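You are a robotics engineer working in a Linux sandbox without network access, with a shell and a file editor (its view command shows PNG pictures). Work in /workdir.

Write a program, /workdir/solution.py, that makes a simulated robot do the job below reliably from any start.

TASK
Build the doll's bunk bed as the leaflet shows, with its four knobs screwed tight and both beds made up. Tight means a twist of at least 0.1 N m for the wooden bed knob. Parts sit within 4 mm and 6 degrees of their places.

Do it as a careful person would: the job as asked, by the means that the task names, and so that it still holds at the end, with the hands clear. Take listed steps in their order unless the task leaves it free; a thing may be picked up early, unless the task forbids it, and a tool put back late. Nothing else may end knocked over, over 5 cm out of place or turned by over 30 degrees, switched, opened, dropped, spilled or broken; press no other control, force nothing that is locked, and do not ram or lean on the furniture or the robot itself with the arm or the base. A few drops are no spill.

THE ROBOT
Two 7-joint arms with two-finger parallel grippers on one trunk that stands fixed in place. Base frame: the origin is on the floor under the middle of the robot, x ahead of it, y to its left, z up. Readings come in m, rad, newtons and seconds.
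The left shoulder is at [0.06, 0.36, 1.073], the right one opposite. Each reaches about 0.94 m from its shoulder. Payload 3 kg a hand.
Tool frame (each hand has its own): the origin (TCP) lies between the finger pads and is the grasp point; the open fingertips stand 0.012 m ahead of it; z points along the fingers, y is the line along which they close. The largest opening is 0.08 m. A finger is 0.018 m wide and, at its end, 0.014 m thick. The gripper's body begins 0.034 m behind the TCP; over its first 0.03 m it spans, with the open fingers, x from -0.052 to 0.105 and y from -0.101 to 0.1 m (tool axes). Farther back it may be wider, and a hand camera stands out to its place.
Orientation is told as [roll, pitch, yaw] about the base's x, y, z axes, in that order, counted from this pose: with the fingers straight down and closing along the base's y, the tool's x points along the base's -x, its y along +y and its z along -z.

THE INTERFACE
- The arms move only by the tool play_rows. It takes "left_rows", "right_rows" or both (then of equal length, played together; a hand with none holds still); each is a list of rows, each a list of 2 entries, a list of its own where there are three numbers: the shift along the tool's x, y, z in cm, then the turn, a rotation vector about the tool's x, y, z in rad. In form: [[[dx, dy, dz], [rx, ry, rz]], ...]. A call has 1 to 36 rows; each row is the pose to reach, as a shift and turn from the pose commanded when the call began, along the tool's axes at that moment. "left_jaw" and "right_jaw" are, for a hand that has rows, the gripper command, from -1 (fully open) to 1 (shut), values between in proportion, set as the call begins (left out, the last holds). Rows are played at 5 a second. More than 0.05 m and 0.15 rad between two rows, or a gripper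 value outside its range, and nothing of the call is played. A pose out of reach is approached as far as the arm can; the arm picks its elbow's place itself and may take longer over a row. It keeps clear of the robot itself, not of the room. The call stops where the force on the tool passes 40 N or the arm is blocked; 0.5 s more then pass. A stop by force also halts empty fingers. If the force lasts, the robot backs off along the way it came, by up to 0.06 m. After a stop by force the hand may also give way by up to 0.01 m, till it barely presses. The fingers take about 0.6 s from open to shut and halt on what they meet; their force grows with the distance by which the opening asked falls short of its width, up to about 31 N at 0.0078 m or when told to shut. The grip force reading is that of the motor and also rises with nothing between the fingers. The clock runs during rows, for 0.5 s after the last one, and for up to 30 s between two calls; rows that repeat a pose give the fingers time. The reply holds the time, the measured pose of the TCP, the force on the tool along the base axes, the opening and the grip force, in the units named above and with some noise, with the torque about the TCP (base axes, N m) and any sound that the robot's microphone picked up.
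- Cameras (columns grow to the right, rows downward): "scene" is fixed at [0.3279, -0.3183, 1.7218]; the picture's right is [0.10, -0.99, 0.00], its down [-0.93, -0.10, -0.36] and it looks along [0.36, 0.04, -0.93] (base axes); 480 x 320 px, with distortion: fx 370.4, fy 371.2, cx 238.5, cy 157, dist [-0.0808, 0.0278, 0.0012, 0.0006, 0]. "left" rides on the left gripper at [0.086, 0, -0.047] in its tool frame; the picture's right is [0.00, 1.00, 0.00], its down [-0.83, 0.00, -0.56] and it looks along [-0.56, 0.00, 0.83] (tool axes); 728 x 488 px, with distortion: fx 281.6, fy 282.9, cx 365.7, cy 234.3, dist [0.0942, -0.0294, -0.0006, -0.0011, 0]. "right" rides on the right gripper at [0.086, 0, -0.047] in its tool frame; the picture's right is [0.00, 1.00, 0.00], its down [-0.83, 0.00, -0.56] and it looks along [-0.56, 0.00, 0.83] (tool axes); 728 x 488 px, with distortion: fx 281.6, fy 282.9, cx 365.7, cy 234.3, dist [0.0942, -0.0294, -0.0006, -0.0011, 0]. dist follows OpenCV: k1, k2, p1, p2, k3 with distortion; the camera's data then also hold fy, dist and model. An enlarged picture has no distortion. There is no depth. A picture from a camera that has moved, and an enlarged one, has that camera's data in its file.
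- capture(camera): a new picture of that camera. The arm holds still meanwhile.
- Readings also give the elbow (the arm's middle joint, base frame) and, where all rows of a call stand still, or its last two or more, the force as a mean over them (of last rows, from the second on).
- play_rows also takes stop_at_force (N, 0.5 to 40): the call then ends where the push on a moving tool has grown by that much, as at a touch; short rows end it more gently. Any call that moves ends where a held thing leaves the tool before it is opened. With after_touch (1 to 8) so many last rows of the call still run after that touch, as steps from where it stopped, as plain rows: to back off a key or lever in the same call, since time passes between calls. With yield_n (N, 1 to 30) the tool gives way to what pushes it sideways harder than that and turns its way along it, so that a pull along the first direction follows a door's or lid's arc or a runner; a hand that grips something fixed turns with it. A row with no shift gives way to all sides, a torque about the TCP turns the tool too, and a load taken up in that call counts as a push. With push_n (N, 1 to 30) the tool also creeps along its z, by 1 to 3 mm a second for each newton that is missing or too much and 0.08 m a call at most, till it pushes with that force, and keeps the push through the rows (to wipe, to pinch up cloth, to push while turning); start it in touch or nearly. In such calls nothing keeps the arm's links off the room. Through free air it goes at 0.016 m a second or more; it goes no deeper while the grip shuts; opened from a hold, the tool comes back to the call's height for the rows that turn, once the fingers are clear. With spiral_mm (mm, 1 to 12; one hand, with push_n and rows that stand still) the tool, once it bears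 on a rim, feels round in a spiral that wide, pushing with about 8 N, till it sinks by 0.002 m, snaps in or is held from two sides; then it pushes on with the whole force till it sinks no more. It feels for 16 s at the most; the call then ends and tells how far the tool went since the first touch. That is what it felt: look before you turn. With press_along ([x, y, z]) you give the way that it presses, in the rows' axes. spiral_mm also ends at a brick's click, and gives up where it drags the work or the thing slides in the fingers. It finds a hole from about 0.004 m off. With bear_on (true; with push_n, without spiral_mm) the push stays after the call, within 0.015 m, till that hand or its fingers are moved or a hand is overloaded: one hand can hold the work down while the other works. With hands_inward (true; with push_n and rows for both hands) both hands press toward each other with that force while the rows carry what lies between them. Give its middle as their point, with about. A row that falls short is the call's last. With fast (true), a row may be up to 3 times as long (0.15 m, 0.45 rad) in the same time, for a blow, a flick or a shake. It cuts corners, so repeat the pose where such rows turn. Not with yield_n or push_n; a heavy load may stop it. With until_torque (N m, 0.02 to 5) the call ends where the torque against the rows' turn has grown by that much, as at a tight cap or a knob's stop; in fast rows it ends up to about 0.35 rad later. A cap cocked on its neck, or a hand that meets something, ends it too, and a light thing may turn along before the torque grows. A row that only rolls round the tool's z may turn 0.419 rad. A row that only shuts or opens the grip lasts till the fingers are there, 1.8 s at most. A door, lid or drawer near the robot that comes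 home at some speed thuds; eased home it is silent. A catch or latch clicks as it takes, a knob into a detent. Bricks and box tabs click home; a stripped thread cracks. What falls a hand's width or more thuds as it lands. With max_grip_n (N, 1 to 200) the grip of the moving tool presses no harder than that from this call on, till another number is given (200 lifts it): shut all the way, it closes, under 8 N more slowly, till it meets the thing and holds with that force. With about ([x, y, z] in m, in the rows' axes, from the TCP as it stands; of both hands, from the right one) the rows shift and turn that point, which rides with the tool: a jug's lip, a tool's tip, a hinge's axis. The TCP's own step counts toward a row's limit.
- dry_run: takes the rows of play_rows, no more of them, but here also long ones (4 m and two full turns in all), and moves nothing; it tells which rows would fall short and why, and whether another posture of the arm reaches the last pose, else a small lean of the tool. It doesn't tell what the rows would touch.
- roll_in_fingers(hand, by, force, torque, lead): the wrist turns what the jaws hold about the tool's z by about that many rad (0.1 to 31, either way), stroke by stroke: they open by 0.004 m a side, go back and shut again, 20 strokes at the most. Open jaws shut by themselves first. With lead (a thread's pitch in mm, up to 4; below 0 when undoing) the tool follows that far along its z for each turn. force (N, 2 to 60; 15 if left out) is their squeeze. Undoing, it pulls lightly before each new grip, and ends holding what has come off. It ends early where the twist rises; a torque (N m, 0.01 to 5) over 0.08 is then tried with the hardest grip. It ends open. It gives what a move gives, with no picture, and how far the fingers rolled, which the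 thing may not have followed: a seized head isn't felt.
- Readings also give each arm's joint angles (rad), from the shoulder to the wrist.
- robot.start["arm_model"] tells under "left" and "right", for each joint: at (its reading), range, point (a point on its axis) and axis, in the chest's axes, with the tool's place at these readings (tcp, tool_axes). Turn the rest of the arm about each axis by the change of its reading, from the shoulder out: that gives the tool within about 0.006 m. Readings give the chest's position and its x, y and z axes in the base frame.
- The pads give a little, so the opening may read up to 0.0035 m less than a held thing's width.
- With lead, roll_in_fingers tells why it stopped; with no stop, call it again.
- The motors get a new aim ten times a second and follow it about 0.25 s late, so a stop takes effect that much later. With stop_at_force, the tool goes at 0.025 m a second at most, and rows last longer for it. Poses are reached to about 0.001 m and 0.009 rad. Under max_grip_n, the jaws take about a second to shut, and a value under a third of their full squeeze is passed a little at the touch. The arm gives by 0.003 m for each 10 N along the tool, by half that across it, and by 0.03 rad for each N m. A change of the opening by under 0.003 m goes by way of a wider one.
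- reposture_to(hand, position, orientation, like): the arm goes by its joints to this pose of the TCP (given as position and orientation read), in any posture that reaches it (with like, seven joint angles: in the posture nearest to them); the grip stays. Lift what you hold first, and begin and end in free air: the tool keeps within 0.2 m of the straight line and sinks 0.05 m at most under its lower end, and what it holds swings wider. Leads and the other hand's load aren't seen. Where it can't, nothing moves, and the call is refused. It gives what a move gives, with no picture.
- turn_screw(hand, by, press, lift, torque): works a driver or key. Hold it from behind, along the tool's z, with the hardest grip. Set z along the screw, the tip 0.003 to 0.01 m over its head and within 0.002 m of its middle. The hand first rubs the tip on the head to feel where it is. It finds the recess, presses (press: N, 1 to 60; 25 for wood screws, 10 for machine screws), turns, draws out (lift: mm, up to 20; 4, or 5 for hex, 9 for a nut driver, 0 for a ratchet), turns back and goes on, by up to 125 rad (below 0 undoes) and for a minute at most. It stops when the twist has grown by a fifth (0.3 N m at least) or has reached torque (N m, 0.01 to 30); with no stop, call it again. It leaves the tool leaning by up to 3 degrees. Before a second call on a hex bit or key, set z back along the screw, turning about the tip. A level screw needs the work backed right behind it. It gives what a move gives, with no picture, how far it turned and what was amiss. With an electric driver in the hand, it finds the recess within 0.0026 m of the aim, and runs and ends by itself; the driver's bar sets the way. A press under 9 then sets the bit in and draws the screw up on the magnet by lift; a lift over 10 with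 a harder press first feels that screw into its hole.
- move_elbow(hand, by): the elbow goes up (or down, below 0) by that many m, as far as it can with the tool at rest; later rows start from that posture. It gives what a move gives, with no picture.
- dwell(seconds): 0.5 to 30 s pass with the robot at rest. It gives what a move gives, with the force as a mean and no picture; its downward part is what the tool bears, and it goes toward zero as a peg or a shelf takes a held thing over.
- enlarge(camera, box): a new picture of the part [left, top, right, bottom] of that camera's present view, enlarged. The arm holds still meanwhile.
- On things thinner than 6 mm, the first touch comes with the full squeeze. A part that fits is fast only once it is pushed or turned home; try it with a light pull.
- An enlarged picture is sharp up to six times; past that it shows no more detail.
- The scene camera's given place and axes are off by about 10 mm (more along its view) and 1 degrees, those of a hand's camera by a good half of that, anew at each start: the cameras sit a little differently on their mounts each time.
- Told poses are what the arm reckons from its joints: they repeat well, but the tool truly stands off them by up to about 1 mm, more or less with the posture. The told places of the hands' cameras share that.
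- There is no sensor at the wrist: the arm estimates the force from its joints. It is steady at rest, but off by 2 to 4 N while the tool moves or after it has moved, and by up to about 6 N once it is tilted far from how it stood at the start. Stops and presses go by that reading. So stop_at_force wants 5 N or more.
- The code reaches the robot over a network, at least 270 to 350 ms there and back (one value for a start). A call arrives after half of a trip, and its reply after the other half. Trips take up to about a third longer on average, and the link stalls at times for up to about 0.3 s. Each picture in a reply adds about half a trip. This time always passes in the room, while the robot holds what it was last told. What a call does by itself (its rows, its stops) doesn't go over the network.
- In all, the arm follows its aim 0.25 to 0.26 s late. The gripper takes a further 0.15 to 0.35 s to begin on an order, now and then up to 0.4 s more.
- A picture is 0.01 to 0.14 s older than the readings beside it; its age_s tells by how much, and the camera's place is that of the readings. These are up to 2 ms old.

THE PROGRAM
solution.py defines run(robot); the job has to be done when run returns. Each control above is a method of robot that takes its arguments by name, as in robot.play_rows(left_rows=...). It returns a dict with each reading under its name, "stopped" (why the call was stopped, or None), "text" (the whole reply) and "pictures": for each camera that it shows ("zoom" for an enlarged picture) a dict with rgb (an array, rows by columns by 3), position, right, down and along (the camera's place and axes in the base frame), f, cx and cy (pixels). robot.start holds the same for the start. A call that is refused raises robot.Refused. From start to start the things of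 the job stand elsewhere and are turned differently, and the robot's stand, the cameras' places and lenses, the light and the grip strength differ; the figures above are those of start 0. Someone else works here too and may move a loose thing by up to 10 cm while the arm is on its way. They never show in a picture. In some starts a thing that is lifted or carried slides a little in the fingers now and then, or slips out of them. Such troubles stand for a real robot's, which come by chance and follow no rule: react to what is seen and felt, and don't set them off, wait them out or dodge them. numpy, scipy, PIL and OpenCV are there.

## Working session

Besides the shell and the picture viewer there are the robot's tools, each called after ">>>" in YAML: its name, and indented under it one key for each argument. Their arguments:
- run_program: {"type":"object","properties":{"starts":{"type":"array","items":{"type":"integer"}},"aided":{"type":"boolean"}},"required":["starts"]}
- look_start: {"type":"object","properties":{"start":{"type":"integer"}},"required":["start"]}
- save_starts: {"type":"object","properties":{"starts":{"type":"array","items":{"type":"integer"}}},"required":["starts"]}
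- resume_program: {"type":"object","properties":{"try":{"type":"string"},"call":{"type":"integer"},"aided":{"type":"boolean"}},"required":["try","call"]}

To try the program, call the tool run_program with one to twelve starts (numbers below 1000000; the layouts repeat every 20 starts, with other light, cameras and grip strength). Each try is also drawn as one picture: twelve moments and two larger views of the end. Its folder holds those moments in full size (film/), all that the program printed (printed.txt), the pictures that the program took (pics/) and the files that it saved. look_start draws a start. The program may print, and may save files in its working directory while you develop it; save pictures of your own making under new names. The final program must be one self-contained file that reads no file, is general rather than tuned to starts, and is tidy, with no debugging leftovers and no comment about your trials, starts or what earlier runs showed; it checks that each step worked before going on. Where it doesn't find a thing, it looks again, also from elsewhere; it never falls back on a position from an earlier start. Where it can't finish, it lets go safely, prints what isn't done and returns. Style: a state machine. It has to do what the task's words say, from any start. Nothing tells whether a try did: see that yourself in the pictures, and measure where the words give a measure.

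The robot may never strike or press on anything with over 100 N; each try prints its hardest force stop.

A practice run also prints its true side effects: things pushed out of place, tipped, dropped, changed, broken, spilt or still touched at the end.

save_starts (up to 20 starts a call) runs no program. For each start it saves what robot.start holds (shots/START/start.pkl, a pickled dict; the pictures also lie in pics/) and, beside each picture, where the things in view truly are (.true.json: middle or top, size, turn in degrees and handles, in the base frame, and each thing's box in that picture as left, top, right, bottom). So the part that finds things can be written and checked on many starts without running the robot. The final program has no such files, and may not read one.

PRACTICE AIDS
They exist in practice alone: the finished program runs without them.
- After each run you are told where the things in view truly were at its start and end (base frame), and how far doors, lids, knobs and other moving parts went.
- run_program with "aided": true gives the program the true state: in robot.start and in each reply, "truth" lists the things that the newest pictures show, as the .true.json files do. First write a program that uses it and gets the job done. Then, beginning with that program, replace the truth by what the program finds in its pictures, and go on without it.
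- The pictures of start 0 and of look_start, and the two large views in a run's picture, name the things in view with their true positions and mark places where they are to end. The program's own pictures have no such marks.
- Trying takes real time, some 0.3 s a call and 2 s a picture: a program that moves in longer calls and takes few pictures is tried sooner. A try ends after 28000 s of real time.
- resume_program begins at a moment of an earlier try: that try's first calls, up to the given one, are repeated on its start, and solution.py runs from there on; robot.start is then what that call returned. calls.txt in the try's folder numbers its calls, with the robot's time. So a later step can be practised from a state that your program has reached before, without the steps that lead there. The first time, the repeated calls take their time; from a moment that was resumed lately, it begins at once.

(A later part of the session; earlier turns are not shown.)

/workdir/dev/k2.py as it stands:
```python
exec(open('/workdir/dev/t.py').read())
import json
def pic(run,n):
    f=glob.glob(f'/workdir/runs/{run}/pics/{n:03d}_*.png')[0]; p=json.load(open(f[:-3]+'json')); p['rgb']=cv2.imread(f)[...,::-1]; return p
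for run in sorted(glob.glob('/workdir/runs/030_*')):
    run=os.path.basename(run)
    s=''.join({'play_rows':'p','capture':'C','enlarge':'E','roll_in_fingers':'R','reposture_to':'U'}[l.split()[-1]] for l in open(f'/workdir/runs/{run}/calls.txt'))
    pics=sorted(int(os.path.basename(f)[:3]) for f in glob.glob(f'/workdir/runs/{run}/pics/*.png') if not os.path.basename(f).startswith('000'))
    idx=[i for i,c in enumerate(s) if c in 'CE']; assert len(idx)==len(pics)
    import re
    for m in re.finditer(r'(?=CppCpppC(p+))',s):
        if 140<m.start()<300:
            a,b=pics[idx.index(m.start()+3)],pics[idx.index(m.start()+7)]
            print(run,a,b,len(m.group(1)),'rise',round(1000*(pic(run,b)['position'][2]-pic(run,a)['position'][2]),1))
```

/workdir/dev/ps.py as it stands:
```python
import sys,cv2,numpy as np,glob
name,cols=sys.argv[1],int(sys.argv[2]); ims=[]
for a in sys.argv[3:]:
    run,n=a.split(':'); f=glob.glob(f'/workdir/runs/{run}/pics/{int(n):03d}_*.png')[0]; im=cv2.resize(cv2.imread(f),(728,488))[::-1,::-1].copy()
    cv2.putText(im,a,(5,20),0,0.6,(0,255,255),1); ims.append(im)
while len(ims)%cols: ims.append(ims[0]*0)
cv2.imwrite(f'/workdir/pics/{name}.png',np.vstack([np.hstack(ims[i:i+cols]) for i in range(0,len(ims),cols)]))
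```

>>> run_program:
  starts: [112,113,114,115,116,117,118,119,120,121,122,123]
  aided: false

```text
start 112: the program ran to its end; ended at 1348 s after 530 calls; force stops 0; side effects: none; picture: runs/032_start112/film.png
truly, at the start (base frame, m): upper bunk frame middle [0.898, -0.339, 0.737], turned -45.0 degrees; bed post middle [0.488, 0.099, 0.788], turned -45.0 degrees; bed post middle [0.53, 0.057, 0.788], turned -45.0 degrees; bed post middle [0.573, 0.014, 0.788], turned -45.0 degrees; bed post middle [0.615, -0.028, 0.788], turned -45.0 degrees; doll mattress middle [0.795, -0.392, 0.74], turned -45.0 degrees; blue doll pillow middle [0.885, -0.482, 0.737], turned -45.0 degrees; doll mattress middle [0.728, -0.46, 0.74], turned -45.0 degrees; purple doll pillow middle [0.818, -0.549, 0.737], turned -45.0 degrees; guard rail middle [0.467, -0.156, 0.749], turned -45.0 degrees; bunk ladder middle [0.368, -0.064, 0.798], turned -45.0 degrees; wooden bed knob middle [0.438, 0.049, 0.739], turned -45.0 degrees; wooden bed knob middle [0.481, 0.007, 0.739], turned -45.0 degrees; wooden bed knob middle [0.523, -0.035, 0.739], turned -45.0 degrees; wooden bed knob middle [0.566, -0.078, 0.739], turned -45.0 degrees; doll bunk leaflet middle [0.832, -0.012, 0.853], turned -45.0 degrees
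truly, at the end (base frame, m): upper bunk frame middle [0.672, -0.205, 0.852], turned -47.0 degrees; bed post middle [0.583, -0.167, 0.811], turned -50.0 degrees; bed post middle [0.705, -0.296, 0.811], turned -49.0 degrees; bed post middle [0.638, -0.115, 0.811], turned -47.0 degrees; bed post middle [0.761, -0.244, 0.811], turned -48.0 degrees; doll mattress middle [0.671, -0.205, 0.761], turned -46.0 degrees; blue doll pillow middle [0.634, -0.165, 0.78], turned -47.0 degrees; doll mattress middle [0.671, -0.205, 0.86], turned -47.0 degrees; purple doll pillow middle [0.633, -0.164, 0.879], turned -47.0 degrees; guard rail middle [0.63, -0.211, 0.869], turned -47.0 degrees; bunk ladder middle [0.679, -0.271, 0.798], turned -47.0 degrees; wooden bed knob middle [0.761, -0.244, 0.87], turned -105.0 degrees; wooden bed knob middle [0.705, -0.296, 0.87], turned -131.0 degrees; wooden bed knob middle [0.638, -0.115, 0.87], turned -17.0 degrees; wooden bed knob middle [0.583, -0.167, 0.87], turned -7.0 degrees
grasp: the fingers missed the knob
The bunk bed is built.

start 113: the program ran to its end; ended at 1184 s after 470 calls; force stops 0; side effects: none; picture: runs/032_start113/film.png
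truly, at the start (base frame, m): upper bunk frame middle [0.898, -0.339, 0.737], turned -45.0 degrees; bed post middle [0.488, 0.099, 0.788], turned -45.0 degrees; bed post middle [0.53, 0.057, 0.788], turned -45.0 degrees; bed post middle [0.573, 0.014, 0.788], turned -45.0 degrees; bed post middle [0.615, -0.028, 0.788], turned -45.0 degrees; doll mattress middle [0.795, -0.392, 0.74], turned -45.0 degrees; blue doll pillow middle [0.885, -0.482, 0.737], turned -45.0 degrees; doll mattress middle [0.728, -0.46, 0.74], turned -45.0 degrees; purple doll pillow middle [0.818, -0.549, 0.737], turned -45.0 degrees; guard rail middle [0.467, -0.156, 0.749], turned -45.0 degrees; bunk ladder middle [0.368, -0.064, 0.798], turned -45.0 degrees; wooden bed knob middle [0.438, 0.049, 0.739], turned -45.0 degrees; wooden bed knob middle [0.481, 0.007, 0.739], turned -45.0 degrees; wooden bed knob middle [0.523, -0.035, 0.739], turned -45.0 degrees; wooden bed knob middle [0.566, -0.078, 0.739], turned -45.0 degrees; doll bunk leaflet middle [0.872, -0.028, 0.853], turned -43.0 degrees
truly, at the end (base frame, m): upper bunk frame middle [0.668, -0.203, 0.852], turned -47.0 degrees; bed post middle [0.581, -0.163, 0.811], turned -49.0 degrees; bed post middle [0.701, -0.293, 0.811], turned -48.0 degrees; bed post middle [0.636, -0.111, 0.811], turned -48.0 degrees; bed post middle [0.757, -0.241, 0.811], turned -48.0 degrees; doll mattress middle [0.669, -0.202, 0.761], turned -47.0 degrees; blue doll pillow middle [0.63, -0.162, 0.78], turned -47.0 degrees; doll mattress middle [0.668, -0.203, 0.86], turned -47.0 degrees; purple doll pillow middle [0.63, -0.16, 0.879], turned -48.0 degrees; guard rail middle [0.627, -0.208, 0.869], turned -47.0 degrees; bunk ladder middle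 [0.677, -0.268, 0.798], turned -47.0 degrees; wooden bed knob middle [0.757, -0.241, 0.87], turned -108.0 degrees; wooden bed knob middle [0.701, -0.293, 0.87], turned -124.0 degrees; wooden bed knob middle [0.636, -0.112, 0.87], turned -119.0 degrees; wooden bed knob middle [0.581, -0.163, 0.87], turned 7.0 degrees
The bunk bed is built.

start 114: the program ran to its end; ended at 1333 s after 528 calls; force stops 0; side effects: none; picture: runs/032_start114/film.png
truly, at the start (base frame, m): upper bunk frame middle [0.898, -0.34, 0.737], turned -45.0 degrees; bed post middle [0.488, 0.099, 0.788], turned -45.0 degrees; bed post middle [0.53, 0.056, 0.788], turned -45.0 degrees; bed post middle [0.573, 0.014, 0.788], turned -45.0 degrees; bed post middle [0.615, -0.028, 0.788], turned -45.0 degrees; doll mattress middle [0.795, -0.393, 0.74], turned -45.0 degrees; blue doll pillow middle [0.885, -0.482, 0.737], turned -45.0 degrees; doll mattress middle [0.728, -0.46, 0.74], turned -45.0 degrees; purple doll pillow middle [0.818, -0.55, 0.737], turned -45.0 degrees; guard rail middle [0.467, -0.156, 0.749], turned -45.0 degrees; bunk ladder middle [0.368, -0.064, 0.798], turned -45.0 degrees; wooden bed knob middle [0.438, 0.049, 0.739], turned -45.0 degrees; wooden bed knob middle [0.481, 0.007, 0.739], turned -45.0 degrees; wooden bed knob middle [0.523, -0.035, 0.739], turned -45.0 degrees; wooden bed knob middle [0.566, -0.078, 0.739], turned -45.0 degrees; lower bunk frame middle [0.668, -0.202, 0.749], turned -45.0 degrees
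truly, at the end (base frame, m): upper bunk frame middle [0.669, -0.199, 0.852], turned -47.0 degrees; bed post middle [0.581, -0.16, 0.811], turned -48.0 degrees; bed post middle [0.701, -0.29, 0.811], turned -48.0 degrees; bed post middle [0.637, -0.108, 0.811], turned -49.0 degrees; bed post middle [0.757, -0.239, 0.811], turned -49.0 degrees; doll mattress middle [0.67, -0.2, 0.761], turned -47.0 degrees; blue doll pillow middle [0.63, -0.158, 0.78], turned -47.0 degrees; doll mattress middle [0.669, -0.2, 0.86], turned -47.0 degrees; purple doll pillow middle [0.63, -0.158, 0.879], turned -47.0 degrees; guard rail middle [0.627, -0.205, 0.869], turned -47.0 degrees; bunk ladder middle [0.678, -0.265, 0.798], turned -46.0 degrees; wooden bed knob middle [0.757, -0.239, 0.87], turned -113.0 degrees; wooden bed knob middle [0.701, -0.29, 0.87], turned -131.0 degrees; wooden bed knob middle [0.581, -0.16, 0.87], turned 84.0 degrees; wooden bed knob middle [0.637, -0.108, 0.87], turned -60.0 degrees
catch_thread: the knob does not take on its thread
catch_thread: the knob does not take on its thread
The bunk bed is built.

start 115: the program ran to its end; ended at 1251 s after 534 calls; force stops 0; side effects: none; picture: runs/032_start115/film.png
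truly, at the start (base frame, m): upper bunk frame middle [0.898, -0.34, 0.737], turned -45.0 degrees; bed post middle [0.488, 0.099, 0.788], turned -45.0 degrees; bed post middle [0.53, 0.056, 0.788], turned -45.0 degrees; bed post middle [0.573, 0.014, 0.788], turned -45.0 degrees; bed post middle [0.615, -0.028, 0.788], turned -45.0 degrees; doll mattress middle [0.795, -0.393, 0.74], turned -45.0 degrees; blue doll pillow middle [0.885, -0.482, 0.737], turned -45.0 degrees; doll mattress middle [0.728, -0.46, 0.74], turned -45.0 degrees; purple doll pillow middle [0.818, -0.55, 0.737], turned -45.0 degrees; guard rail middle [0.467, -0.156, 0.749], turned -45.0 degrees; bunk ladder middle [0.368, -0.064, 0.798], turned -45.0 degrees; wooden bed knob middle [0.438, 0.049, 0.739], turned -45.0 degrees; wooden bed knob middle [0.481, 0.007, 0.739], turned -45.0 degrees; wooden bed knob middle [0.523, -0.035, 0.739], turned -45.0 degrees; wooden bed knob middle [0.566, -0.078, 0.739], turned -45.0 degrees; lower bunk frame middle [0.668, -0.202, 0.749], turned -45.0 degrees
truly, at the end (base frame, m): upper bunk frame middle [0.671, -0.199, 0.852], turned -45.0 degrees; bed post middle [0.582, -0.162, 0.811], turned -47.0 degrees; bed post middle [0.707, -0.289, 0.811], turned -47.0 degrees; bed post middle [0.636, -0.109, 0.811], turned -47.0 degrees; bed post middle [0.761, -0.235, 0.811], turned -46.0 degrees; doll mattress middle [0.671, -0.199, 0.761], turned -46.0 degrees; blue doll pillow middle [0.632, -0.158, 0.78], turned -45.0 degrees; doll mattress middle [0.671, -0.199, 0.86], turned -45.0 degrees; purple doll pillow middle [0.631, -0.158, 0.879], turned -45.0 degrees; guard rail middle [0.63, -0.206, 0.869], turned -45.0 degrees; bunk ladder middle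 [0.681, -0.264, 0.798], turned -45.0 degrees; wooden bed knob middle [0.761, -0.235, 0.87], turned 151.0 degrees; wooden bed knob middle [0.707, -0.289, 0.87], turned -133.0 degrees; wooden bed knob middle [0.636, -0.109, 0.87], turned -129.0 degrees; wooden bed knob middle [0.582, -0.162, 0.87], turned 150.0 degrees
catch_thread: the knob does not take on its thread
catch_thread: the knob does not take on its thread
The bunk bed is built.

start 116: the program ran to its end; ended at 1626 s after 593 calls; force stops 0; side effects: none; picture: runs/032_start116/film.png
truly, at the start (base frame, m): upper bunk frame middle [0.898, -0.339, 0.737], turned -45.0 degrees; bed post middle [0.488, 0.099, 0.788], turned -45.0 degrees; bed post middle [0.53, 0.057, 0.788], turned -45.0 degrees; bed post middle [0.573, 0.014, 0.788], turned -45.0 degrees; bed post middle [0.615, -0.028, 0.788], turned -45.0 degrees; doll mattress middle [0.795, -0.392, 0.74], turned -45.0 degrees; blue doll pillow middle [0.885, -0.482, 0.737], turned -45.0 degrees; doll mattress middle [0.728, -0.46, 0.74], turned -45.0 degrees; purple doll pillow middle [0.818, -0.549, 0.737], turned -45.0 degrees; guard rail middle [0.467, -0.156, 0.749], turned -45.0 degrees; bunk ladder middle [0.368, -0.064, 0.798], turned -45.0 degrees; wooden bed knob middle [0.438, 0.049, 0.739], turned -45.0 degrees; wooden bed knob middle [0.481, 0.007, 0.739], turned -45.0 degrees; wooden bed knob middle [0.523, -0.035, 0.739], turned -45.0 degrees; wooden bed knob middle [0.566, -0.078, 0.739], turned -45.0 degrees; doll bunk leaflet middle [0.807, 0.002, 0.853], turned -44.0 degrees
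truly, at the end (base frame, m): upper bunk frame middle [0.664, -0.199, 0.852], turned -49.0 degrees; bed post middle [0.577, -0.156, 0.811], turned -50.0 degrees; bed post middle [0.693, -0.29, 0.811], turned -50.0 degrees; bed post middle [0.634, -0.107, 0.811], turned -49.0 degrees; bed post middle [0.751, -0.241, 0.811], turned -49.0 degrees; doll mattress middle [0.663, -0.199, 0.761], turned -48.0 degrees; blue doll pillow middle [0.627, -0.157, 0.78], turned -49.0 degrees; doll mattress middle [0.665, -0.199, 0.86], turned -49.0 degrees; purple doll pillow middle [0.627, -0.155, 0.879], turned -50.0 degrees; guard rail middle [0.622, -0.203, 0.869], turned -49.0 degrees; bunk ladder middle [0.671, -0.265, 0.798], turned -49.0 degrees; wooden bed knob middle [0.751, -0.241, 0.87], turned -103.0 degrees; wooden bed knob middle [0.693, -0.29, 0.87], turned -123.0 degrees; wooden bed knob middle [0.634, -0.107, 0.87], turned -75.0 degrees; wooden bed knob middle [0.577, -0.156, 0.87], turned 20.0 degrees
catch_thread: the knob does not take on its thread
inspect: the mattress does not sit right
clear_way: there is no way to take the mattress
clear_way: there is no way to take the mattress
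clear_way: there is no way to take the mattress
clear_way: there is no way to take the mattress
clear_way: there is no way to take the mattress
clear_way: there is no way to take the mattress
clear_way: there is no way to take the mattress
clear_way: there is no way to take the mattress
Not done: mattress

start 117: the program ran to its end; ended at 1059 s after 370 calls; force stops 1, the hardest at 40 N; side effects: none; picture: runs/032_start117/film.png
truly, at the start (base frame, m): upper bunk frame middle [0.898, -0.339, 0.737], turned -45.0 degrees; bed post middle [0.488, 0.099, 0.788], turned -45.0 degrees; bed post middle [0.53, 0.057, 0.788], turned -45.0 degrees; bed post middle [0.573, 0.014, 0.788], turned -45.0 degrees; bed post middle [0.615, -0.028, 0.788], turned -45.0 degrees; doll mattress middle [0.795, -0.392, 0.74], turned -45.0 degrees; blue doll pillow middle [0.885, -0.482, 0.737], turned -45.0 degrees; doll mattress middle [0.728, -0.46, 0.74], turned -45.0 degrees; purple doll pillow middle [0.818, -0.549, 0.737], turned -45.0 degrees; guard rail middle [0.467, -0.156, 0.749], turned -45.0 degrees; bunk ladder middle [0.368, -0.064, 0.798], turned -45.0 degrees; wooden bed knob middle [0.438, 0.049, 0.739], turned -45.0 degrees; wooden bed knob middle [0.481, 0.007, 0.739], turned -45.0 degrees; wooden bed knob middle [0.523, -0.035, 0.739], turned -45.0 degrees; wooden bed knob middle [0.566, -0.078, 0.739], turned -45.0 degrees; green project board middle [0.647, -0.223, 0.738], turned -45.0 degrees
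truly, at the end (base frame, m): upper bunk frame middle [0.643, -0.307, 0.846], turned 145.0 degrees; bed post middle [0.73, -0.341, 0.81], turned 148.0 degrees; bed post middle [0.589, -0.243, 0.783], turned 148.0 degrees; bed post middle [0.69, -0.4, 0.832], turned 151.0 degrees; bed post middle [0.542, -0.295, 0.799], turned 150.0 degrees; doll mattress middle [0.629, -0.34, 0.772], turned 149.0 degrees; blue doll pillow middle [0.866, -0.331, 0.737], turned -32.0 degrees; doll mattress middle [0.729, -0.46, 0.74], turned -45.0 degrees; purple doll pillow middle [0.818, -0.549, 0.737], turned -45.0 degrees; guard rail middle [0.467, -0.156, 0.749], turned -45.0 degrees; bunk ladder middle [0.368, -0.064, 0.798], turned -45.0 degrees; wooden bed knob middle [0.552, -0.281, 0.863], turned -148.0 degrees; wooden bed knob middle [0.594, -0.22, 0.839], turned -68.0 degrees; wooden bed knob middle [0.695, -0.38, 0.89], turned 60.0 degrees; wooden bed knob middle [0.739, -0.324, 0.867], turned 59.0 degrees
catch_thread: the knob does not take on its thread
recover: the bed is not to be seen
recover: the bed is not to be seen
survey: the bed is not to be seen
survey: the bed is not to be seen
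survey: the bed is not to be seen
survey: the bed is not to be seen
survey: the bed is not to be seen
survey: the bed is not to be seen
Not done: knob, mattress, purple pillow, ladder, guard rail, tightening a knob, tightening a knob, tightening a knob

start 118: the program ran to its end; ended at 1153 s after 471 calls; force stops 0; side effects: none; picture: runs/032_start118/film.png
truly, at the start (base frame, m): upper bunk frame middle [0.898, -0.339, 0.737], turned -45.0 degrees; bed post middle [0.488, 0.099, 0.788], turned -45.0 degrees; bed post middle [0.53, 0.057, 0.788], turned -45.0 degrees; bed post middle [0.573, 0.014, 0.788], turned -45.0 degrees; bed post middle [0.615, -0.028, 0.788], turned -45.0 degrees; doll mattress middle [0.795, -0.392, 0.74], turned -45.0 degrees; blue doll pillow middle [0.885, -0.482, 0.737], turned -45.0 degrees; doll mattress middle [0.728, -0.46, 0.74], turned -45.0 degrees; purple doll pillow middle [0.818, -0.549, 0.737], turned -45.0 degrees; guard rail middle [0.467, -0.156, 0.749], turned -45.0 degrees; bunk ladder middle [0.368, -0.064, 0.798], turned -45.0 degrees; wooden bed knob middle [0.438, 0.049, 0.739], turned -45.0 degrees; wooden bed knob middle [0.481, 0.007, 0.739], turned -45.0 degrees; wooden bed knob middle [0.523, -0.035, 0.739], turned -45.0 degrees; wooden bed knob middle [0.566, -0.078, 0.739], turned -45.0 degrees; lower bunk frame middle [0.668, -0.202, 0.749], turned -45.0 degrees
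truly, at the end (base frame, m): upper bunk frame middle [0.67, -0.203, 0.852], turned -46.0 degrees; bed post middle [0.583, -0.165, 0.811], turned -47.0 degrees; bed post middle [0.705, -0.294, 0.811], turned -48.0 degrees; bed post middle [0.637, -0.113, 0.811], turned -48.0 degrees; bed post middle [0.76, -0.241, 0.811], turned -48.0 degrees; doll mattress middle [0.671, -0.203, 0.761], turned -46.0 degrees; blue doll pillow middle [0.632, -0.162, 0.78], turned -45.0 degrees; doll mattress middle [0.67, -0.203, 0.86], turned -47.0 degrees; purple doll pillow middle [0.631, -0.162, 0.879], turned -47.0 degrees; guard rail middle [0.629, -0.209, 0.869], turned -47.0 degrees; bunk ladder middle [0.679, -0.269, 0.798], turned -46.0 degrees; wooden bed knob middle [0.76, -0.241, 0.87], turned -114.0 degrees; wooden bed knob middle [0.705, -0.294, 0.87], turned -129.0 degrees; wooden bed knob middle [0.637, -0.113, 0.87], turned -122.0 degrees; wooden bed knob middle [0.583, -0.165, 0.87], turned 14.0 degrees
The bunk bed is built.

start 119: the program ran to its end; ended at 1586 s after 574 calls; force stops 0; side effects: none; picture: runs/032_start119/film.png
truly, at the start (base frame, m): upper bunk frame middle [0.898, -0.339, 0.737], turned -45.0 degrees; bed post middle [0.488, 0.099, 0.788], turned -45.0 degrees; bed post middle [0.53, 0.057, 0.788], turned -45.0 degrees; bed post middle [0.573, 0.014, 0.788], turned -45.0 degrees; bed post middle [0.615, -0.028, 0.788], turned -45.0 degrees; doll mattress middle [0.795, -0.392, 0.74], turned -45.0 degrees; blue doll pillow middle [0.885, -0.482, 0.737], turned -45.0 degrees; doll mattress middle [0.728, -0.46, 0.74], turned -45.0 degrees; purple doll pillow middle [0.818, -0.549, 0.737], turned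 -45.0 degrees; guard rail middle [0.467, -0.156, 0.749], turned -45.0 degrees; bunk ladder middle [0.368, -0.064, 0.798], turned -45.0 degrees; wooden bed knob middle [0.438, 0.049, 0.739], turned -45.0 degrees; wooden bed knob middle [0.481, 0.007, 0.739], turned -45.0 degrees; wooden bed knob middle [0.523, -0.035, 0.739], turned -45.0 degrees; wooden bed knob middle [0.566, -0.078, 0.739], turned -45.0 degrees; doll bunk leaflet middle [0.817, 0.008, 0.853], turned -48.0 degrees
truly, at the end (base frame, m): upper bunk frame middle [0.671, -0.195, 0.852], turned -48.0 degrees; bed post middle [0.583, -0.155, 0.811], turned -48.0 degrees; bed post middle [0.703, -0.286, 0.811], turned -48.0 degrees; bed post middle [0.638, -0.104, 0.811], turned -48.0 degrees; bed post middle [0.759, -0.234, 0.811], turned -47.0 degrees; doll mattress middle [0.669, -0.195, 0.761], turned -47.0 degrees; blue doll pillow middle [0.631, -0.154, 0.78], turned -47.0 degrees; doll mattress middle [0.67, -0.195, 0.86], turned -47.0 degrees; purple doll pillow middle [0.631, -0.152, 0.879], turned -47.0 degrees; guard rail middle [0.629, -0.2, 0.869], turned -47.0 degrees; bunk ladder middle [0.677, -0.261, 0.798], turned -47.0 degrees; wooden bed knob middle [0.759, -0.234, 0.87], turned -106.0 degrees; wooden bed knob middle [0.703, -0.286, 0.87], turned -129.0 degrees; wooden bed knob middle [0.638, -0.104, 0.87], turned -123.0 degrees; wooden bed knob middle [0.583, -0.155, 0.87], turned 15.0 degrees
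inspect: the mattress does not sit right
clear_way: there is no way to take the mattress
clear_way: there is no way to take the mattress
clear_way: there is no way to take the mattress
clear_way: there is no way to take the mattress
clear_way: there is no way to take the mattress
clear_way: there is no way to take the mattress
clear_way: there is no way to take the mattress
clear_way: there is no way to take the mattress
Not done: mattress

start 120: the program ran to its end; ended at 638 s after 275 calls; force stops 0; side effects: none; picture: runs/032_start120/film.png
truly, at the start (base frame, m): upper bunk frame middle [0.898, -0.339, 0.737], turned -45.0 degrees; bed post middle [0.488, 0.099, 0.788], turned -45.0 degrees; bed post middle [0.53, 0.057, 0.788], turned -45.0 degrees; bed post middle [0.573, 0.014, 0.788], turned -45.0 degrees; bed post middle [0.615, -0.028, 0.788], turned -45.0 degrees; doll mattress middle [0.795, -0.392, 0.74], turned -45.0 degrees; blue doll pillow middle [0.885, -0.482, 0.737], turned -45.0 degrees; doll mattress middle [0.728, -0.46, 0.74], turned -45.0 degrees; purple doll pillow middle [0.818, -0.549, 0.737], turned -45.0 degrees; guard rail middle [0.467, -0.156, 0.749], turned -45.0 degrees; bunk ladder middle [0.368, -0.064, 0.798], turned -45.0 degrees; wooden bed knob middle [0.438, 0.049, 0.739], turned -45.0 degrees; wooden bed knob middle [0.481, 0.007, 0.739], turned -45.0 degrees; wooden bed knob middle [0.523, -0.035, 0.739], turned -45.0 degrees; wooden bed knob middle [0.566, -0.078, 0.739], turned -45.0 degrees; green project board middle [0.647, -0.223, 0.738], turned -45.0 degrees
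truly, at the end (base frame, m): upper bunk frame middle [0.898, -0.339, 0.737], turned -45.0 degrees; bed post middle [0.488, 0.099, 0.788], turned -45.0 degrees; bed post middle [0.571, -0.304, 0.736], turned 45.0 degrees; bed post middle [0.632, -0.111, 0.811], turned -45.0 degrees; bed post middle [0.758, -0.237, 0.811], turned -45.0 degrees; doll mattress middle [0.668, -0.202, 0.761], turned -45.0 degrees; blue doll pillow middle [0.627, -0.161, 0.78], turned -45.0 degrees; doll mattress middle [0.728, -0.46, 0.74], turned -45.0 degrees; purple doll pillow middle [0.818, -0.549, 0.737], turned -45.0 degrees; guard rail middle [0.467, -0.156, 0.749], turned -45.0 degrees; bunk ladder middle [0.368, -0.064, 0.798], turned -45.0 degrees; wooden bed knob middle [0.438, 0.049, 0.739], turned -45.0 degrees; wooden bed knob middle [0.481, 0.007, 0.739], turned -45.0 degrees; wooden bed knob middle [0.524, -0.036, 0.739], turned -45.0 degrees; wooden bed knob middle [0.566, -0.078, 0.739], turned -45.0 degrees
carry: the right hand did not arrive: stopped in row 7 (right hand): the held thing left the tool; the commanded pose is now the measured one
carry: the post slipped out of the fingers
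Not done: post, post, upper frame, knob, knob, knob, knob, mattress, purple pillow, ladder, guard rail

start 121: the program ran to its end; ended at 1209 s after 488 calls; force stops 0; side effects: none; picture: runs/032_start121/film.png
truly, at the start (base frame, m): upper bunk frame middle [0.898, -0.339, 0.737], turned -45.0 degrees; bed post middle [0.488, 0.099, 0.788], turned -45.0 degrees; bed post middle [0.53, 0.057, 0.788], turned -45.0 degrees; bed post middle [0.573, 0.014, 0.788], turned -45.0 degrees; bed post middle [0.615, -0.028, 0.788], turned -45.0 degrees; doll mattress middle [0.795, -0.392, 0.74], turned -45.0 degrees; blue doll pillow middle [0.885, -0.482, 0.737], turned -45.0 degrees; doll mattress middle [0.728, -0.46, 0.74], turned -45.0 degrees; purple doll pillow middle [0.818, -0.549, 0.737], turned -45.0 degrees; guard rail middle [0.467, -0.156, 0.749], turned -45.0 degrees; bunk ladder middle [0.368, -0.064, 0.798], turned -45.0 degrees; wooden bed knob middle [0.438, 0.049, 0.739], turned -45.0 degrees; wooden bed knob middle [0.481, 0.007, 0.739], turned -45.0 degrees; wooden bed knob middle [0.523, -0.035, 0.739], turned -45.0 degrees; wooden bed knob middle [0.566, -0.078, 0.739], turned -45.0 degrees; lower bunk frame middle [0.668, -0.202, 0.749], turned -45.0 degrees
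truly, at the end (base frame, m): upper bunk frame middle [0.671, -0.202, 0.852], turned -47.0 degrees; bed post middle [0.582, -0.163, 0.811], turned -48.0 degrees; bed post middle [0.704, -0.294, 0.811], turned -48.0 degrees; bed post middle [0.639, -0.112, 0.811], turned -47.0 degrees; bed post middle [0.76, -0.242, 0.811], turned -48.0 degrees; doll mattress middle [0.671, -0.202, 0.761], turned -47.0 degrees; blue doll pillow middle [0.633, -0.162, 0.78], turned -47.0 degrees; doll mattress middle [0.67, -0.202, 0.86], turned -47.0 degrees; purple doll pillow middle [0.632, -0.16, 0.879], turned -47.0 degrees; guard rail middle [0.63, -0.208, 0.869], turned -47.0 degrees; bunk ladder middle [0.679, -0.267, 0.798], turned -47.0 degrees; wooden bed knob middle [0.76, -0.242, 0.87], turned -107.0 degrees; wooden bed knob middle [0.704, -0.294, 0.87], turned -110.0 degrees; wooden bed knob middle [0.582, -0.163, 0.87], turned -55.0 degrees; wooden bed knob middle [0.639, -0.112, 0.87], turned -61.0 degrees
align: the bed is not where it was
The bunk bed is built.

start 122: the program ran to its end; ended at 1166 s after 465 calls; force stops 0; side effects: none; picture: runs/032_start122/film.png
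truly, at the start (base frame, m): upper bunk frame middle [0.898, -0.339, 0.737], turned -45.0 degrees; bed post middle [0.488, 0.099, 0.788], turned -45.0 degrees; bed post middle [0.53, 0.057, 0.788], turned -45.0 degrees; bed post middle [0.573, 0.014, 0.788], turned -45.0 degrees; bed post middle [0.615, -0.028, 0.788], turned -45.0 degrees; doll mattress middle [0.795, -0.392, 0.74], turned -45.0 degrees; blue doll pillow middle [0.885, -0.482, 0.737], turned -45.0 degrees; doll mattress middle [0.728, -0.46, 0.74], turned -45.0 degrees; purple doll pillow middle [0.818, -0.549, 0.737], turned -45.0 degrees; guard rail middle [0.467, -0.156, 0.749], turned -45.0 degrees; bunk ladder middle [0.368, -0.064, 0.798], turned -45.0 degrees; wooden bed knob middle [0.438, 0.049, 0.739], turned -45.0 degrees; wooden bed knob middle [0.481, 0.007, 0.739], turned -45.0 degrees; wooden bed knob middle [0.523, -0.035, 0.739], turned -45.0 degrees; wooden bed knob middle [0.566, -0.078, 0.739], turned -45.0 degrees; doll bunk leaflet middle [0.846, -0.034, 0.853], turned -44.0 degrees
truly, at the end (base frame, m): upper bunk frame middle [0.67, -0.202, 0.852], turned -47.0 degrees; bed post middle [0.581, -0.163, 0.811], turned -48.0 degrees; bed post middle [0.702, -0.293, 0.811], turned -48.0 degrees; bed post middle [0.637, -0.112, 0.811], turned -48.0 degrees; bed post middle [0.758, -0.241, 0.811], turned -48.0 degrees; doll mattress middle [0.669, -0.203, 0.761], turned -46.0 degrees; blue doll pillow middle [0.631, -0.161, 0.78], turned -47.0 degrees; doll mattress middle [0.671, -0.202, 0.86], turned -47.0 degrees; purple doll pillow middle [0.632, -0.16, 0.879], turned -47.0 degrees; guard rail middle [0.628, -0.208, 0.869], turned -47.0 degrees; bunk ladder middle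 [0.678, -0.268, 0.798], turned -47.0 degrees; wooden bed knob middle [0.758, -0.241, 0.87], turned -103.0 degrees; wooden bed knob middle [0.702, -0.293, 0.87], turned -124.0 degrees; wooden bed knob middle [0.581, -0.163, 0.87], turned -52.0 degrees; wooden bed knob middle [0.637, -0.112, 0.87], turned -44.0 degrees
The bunk bed is built.

start 123: the program ran to its end; ended at 1234 s after 493 calls; force stops 0; side effects: none; picture: runs/032_start123/film.png
truly, at the start (base frame, m): upper bunk frame middle [0.898, -0.339, 0.737], turned -45.0 degrees; bed post middle [0.488, 0.099, 0.788], turned -45.0 degrees; bed post middle [0.53, 0.057, 0.788], turned -45.0 degrees; bed post middle [0.573, 0.014, 0.788], turned -45.0 degrees; bed post middle [0.615, -0.028, 0.788], turned -45.0 degrees; doll mattress middle [0.795, -0.392, 0.74], turned -45.0 degrees; blue doll pillow middle [0.885, -0.482, 0.737], turned -45.0 degrees; doll mattress middle [0.728, -0.46, 0.74], turned -45.0 degrees; purple doll pillow middle [0.818, -0.549, 0.737], turned -45.0 degrees; guard rail middle [0.467, -0.156, 0.749], turned -45.0 degrees; bunk ladder middle [0.368, -0.064, 0.798], turned -45.0 degrees; wooden bed knob middle [0.438, 0.049, 0.739], turned -45.0 degrees; wooden bed knob middle [0.481, 0.007, 0.739], turned -45.0 degrees; wooden bed knob middle [0.523, -0.035, 0.739], turned -45.0 degrees; wooden bed knob middle [0.566, -0.078, 0.739], turned -45.0 degrees; doll bunk leaflet middle [0.825, 0.0, 0.853], turned -41.0 degrees
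truly, at the end (base frame, m): upper bunk frame middle [0.672, -0.198, 0.852], turned -51.0 degrees; bed post middle [0.587, -0.152, 0.811], turned -52.0 degrees; bed post middle [0.698, -0.291, 0.811], turned -51.0 degrees; bed post middle [0.646, -0.105, 0.811], turned -53.0 degrees; bed post middle [0.757, -0.243, 0.811], turned -47.0 degrees; doll mattress middle [0.671, -0.198, 0.761], turned -51.0 degrees; blue doll pillow middle [0.636, -0.155, 0.78], turned -50.0 degrees; doll mattress middle [0.671, -0.199, 0.86], turned -51.0 degrees; purple doll pillow middle [0.636, -0.153, 0.879], turned -52.0 degrees; guard rail middle [0.63, -0.201, 0.869], turned -51.0 degrees; bunk ladder middle [0.676, -0.265, 0.798], turned -51.0 degrees; wooden bed knob middle [0.757, -0.243, 0.87], turned -93.0 degrees; wooden bed knob middle [0.698, -0.291, 0.87], turned -130.0 degrees; wooden bed knob middle [0.646, -0.105, 0.87], turned -80.0 degrees; wooden bed knob middle [0.587, -0.152, 0.87], turned -13.0 degrees
approach: the mattress is not where it was
seat: the mattress does not go in
The bunk bed is built.
```

```bash
cd /workdir && sed -i 's/030_\*/032_*/; s/140<m.start()<300/140<m.start()<360/' dev/k2.py && python dev/k2.py; awk '{printf "%s %s%s;", $1,$2,substr($4,1,1)}' runs/032_start120/calls.txt | cut -c700-; ls runs/032_start120/pics | grep png | sed 's/_right.png//; s/_zoom.png/z/' | tr '\n' ' '
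```

```text
032_start112 350 354 14 rise 5.5
032_start113 198 202 14 rise 4.8
032_start114 200 205 3 rise 5.5
032_start114 220 224 8 rise 5.9
032_start114 294 299 14 rise 5.7
032_start115 200 205 3 rise 5.5
032_start115 220 224 8 rise 6.4
032_start115 321 325 14 rise 5.5
032_start115 355 360 14 rise 5.2
032_start116 200 205 3 rise 5.9
032_start117 206 210 14 rise 5.9
032_start117 241 245 14 rise 5.7
032_start117 302 306 2 rise 5.1
032_start118 198 202 14 rise 5.7
032_start118 233 237 14 rise 6.4
032_start121 199 203 14 rise 6.3
032_start121 233 238 14 rise 5.8
032_start121 294 298 14 rise 5.1
032_start122 199 203 14 rise 5.5
8.7p;76 169.1c;77 170.4p;78 173.2p;79 174.7p;80 176.4p;81 178.6p;82 180.2p;83 181.3p;84 183.4p;85 183.7c;86 186.4p;87 186.8c;88 189.2p;89 189.6c;90 194.3p;91 194.7c;92 199.2p;93 199.5c;94 204.0p;95 204.3c;96 225.1p;97 227.9p;98 228.3c;99 228.8e;100 233.3p;101 233.7c;102 234.2e;103 238.7p;104 239.0c;105 239.5e;106 246.7p;107 247.1c;108 248.3p;109 251.4p;110 252.9p;111 254.5p;112 258.6p;113 259.0c;114 260.9p;115 262.3p;116 264.2p;117 268.9p;118 269.2c;119 271.9p;120 272.3c;121 274.8p;122 275.1c;123 280.2p;124 280.5c;125 285.4p;126 285.8c;127 290.7p;128 291.1c;129 303.3p;130 303.7c;131 304.9p;132 307.6p;133 309.1p;134 310.7p;135 312.2p;136 313.3p;137 318.0p;138 318.3c;139 321.0p;140 321.3c;141 323.8p;142 324.1c;143 329.3p;144 329.7c;145 334.6p;146 334.9c;147 339.8p;148 340.1c;149 352.4p;150 352.7c;151 354.0p;152 356.6p;153 358.0p;154 359.7p;155 361.2p;156 361.5c;157 363.4p;158 364.9p;159 366.7p;160 371.4p;161 371.8c;162 374.5p;163 374.8c;164 377.3p;165 377.7c;166 382.7p;167 383.1c;168 387.9p;169 388.3c;170 393.2p;171 393.5c;172 405.2p;173 405.5c;174 406.8p;175 409.4p;176 410.9p;177 412.3p;178 413.8p;179 414.1c;180 416.0p;181 417.4p;182 419.3p;183 424.0p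;184 424.3c;185 427.0p;186 427.4c;187 429.9p;188 430.2c;189 435.3p;190 435.7c;191 440.5p;192 440.9c;193 445.8p;194 446.2c;195 456.6p;196 456.9c;197 458.2p;198 460.9p;199 462.4p;200 463.8p;201 465.4p;202 465.8c;203 468.0p;204 469.8p;205 471.7p;206 476.4p;207 476.7c;208 479.4p;209 479.8c;210 482.2p;211 482.6c;212 487.7p;213 488.0c;214 492.9p;215 493.3c;216 498.3p;217 498.6c;218 512.1p;219 512.4c;220 513.7p;221 516.4p;222 517.9p;223 519.5p;224 521.0p;225 521.3c;226 523.3p;227 524.8p;228 526.6p;229 531.3p;230 531.6c;231 534.3p;232 534.7c;233 537.2p;234 537.5c;235 542.6p;236 543.0c;237 547.8p;238 548.2c;239 553.0p;240 553.4c;241 565.3p;242 565.7c;243 567.0p;244 569.7p;245 571.1p;246 572.6p;247 574.1p;248 574.5c;249 576.4p;250 578.1p;251 580.0p;252 584.7p;253 585.0c;254 587.6p;255 588.0c;256 590.5p;257 590.9c;258 596.1p;259 596.5c;260 601.4p;261 601.7c;262 606.7p;263 607.1c;264 617.3p;265 617.7c;266 619.1p;267 621.8p;268 623.2p;269 624.9p;270 626.4p;271 626.7c;272 628.6p;273 630.4p;274 632.3p;275 638.3p;
000_left.png 000 000_scene.png 004 006 009 012 013z 015 016z 019 020z 024 032 039 042 050 056 059 066 070 075 077 084 088 092 095 105 107 110 112 114 117 121 122z 124 125z 128 129z 131 138 144 146 148 150 153 155 158 166 169 171 173 175 178 180 187 192 194 197 199 201 203 206 212 217 220 222 224 226 228 231 237 242 244 247 249 251 253 256 262 267 269 271 274 276 278 280 287 292 294 296 298 300 303 305 311 
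```

```bash
cd /workdir && python dev/ps.py m1 2 032_start117:302 032_start117:306 032_start121:294 032_start121:298; python dev/ps.py m2 3 032_start120:105 032_start120:122 032_start120:125 032_start120:131 032_start120:138 032_start120:158 032_start120:180 032_start120:187 032_start120:206 032_start120:212 032_start120:231 032_start120:237
```

```text
(no output)
```

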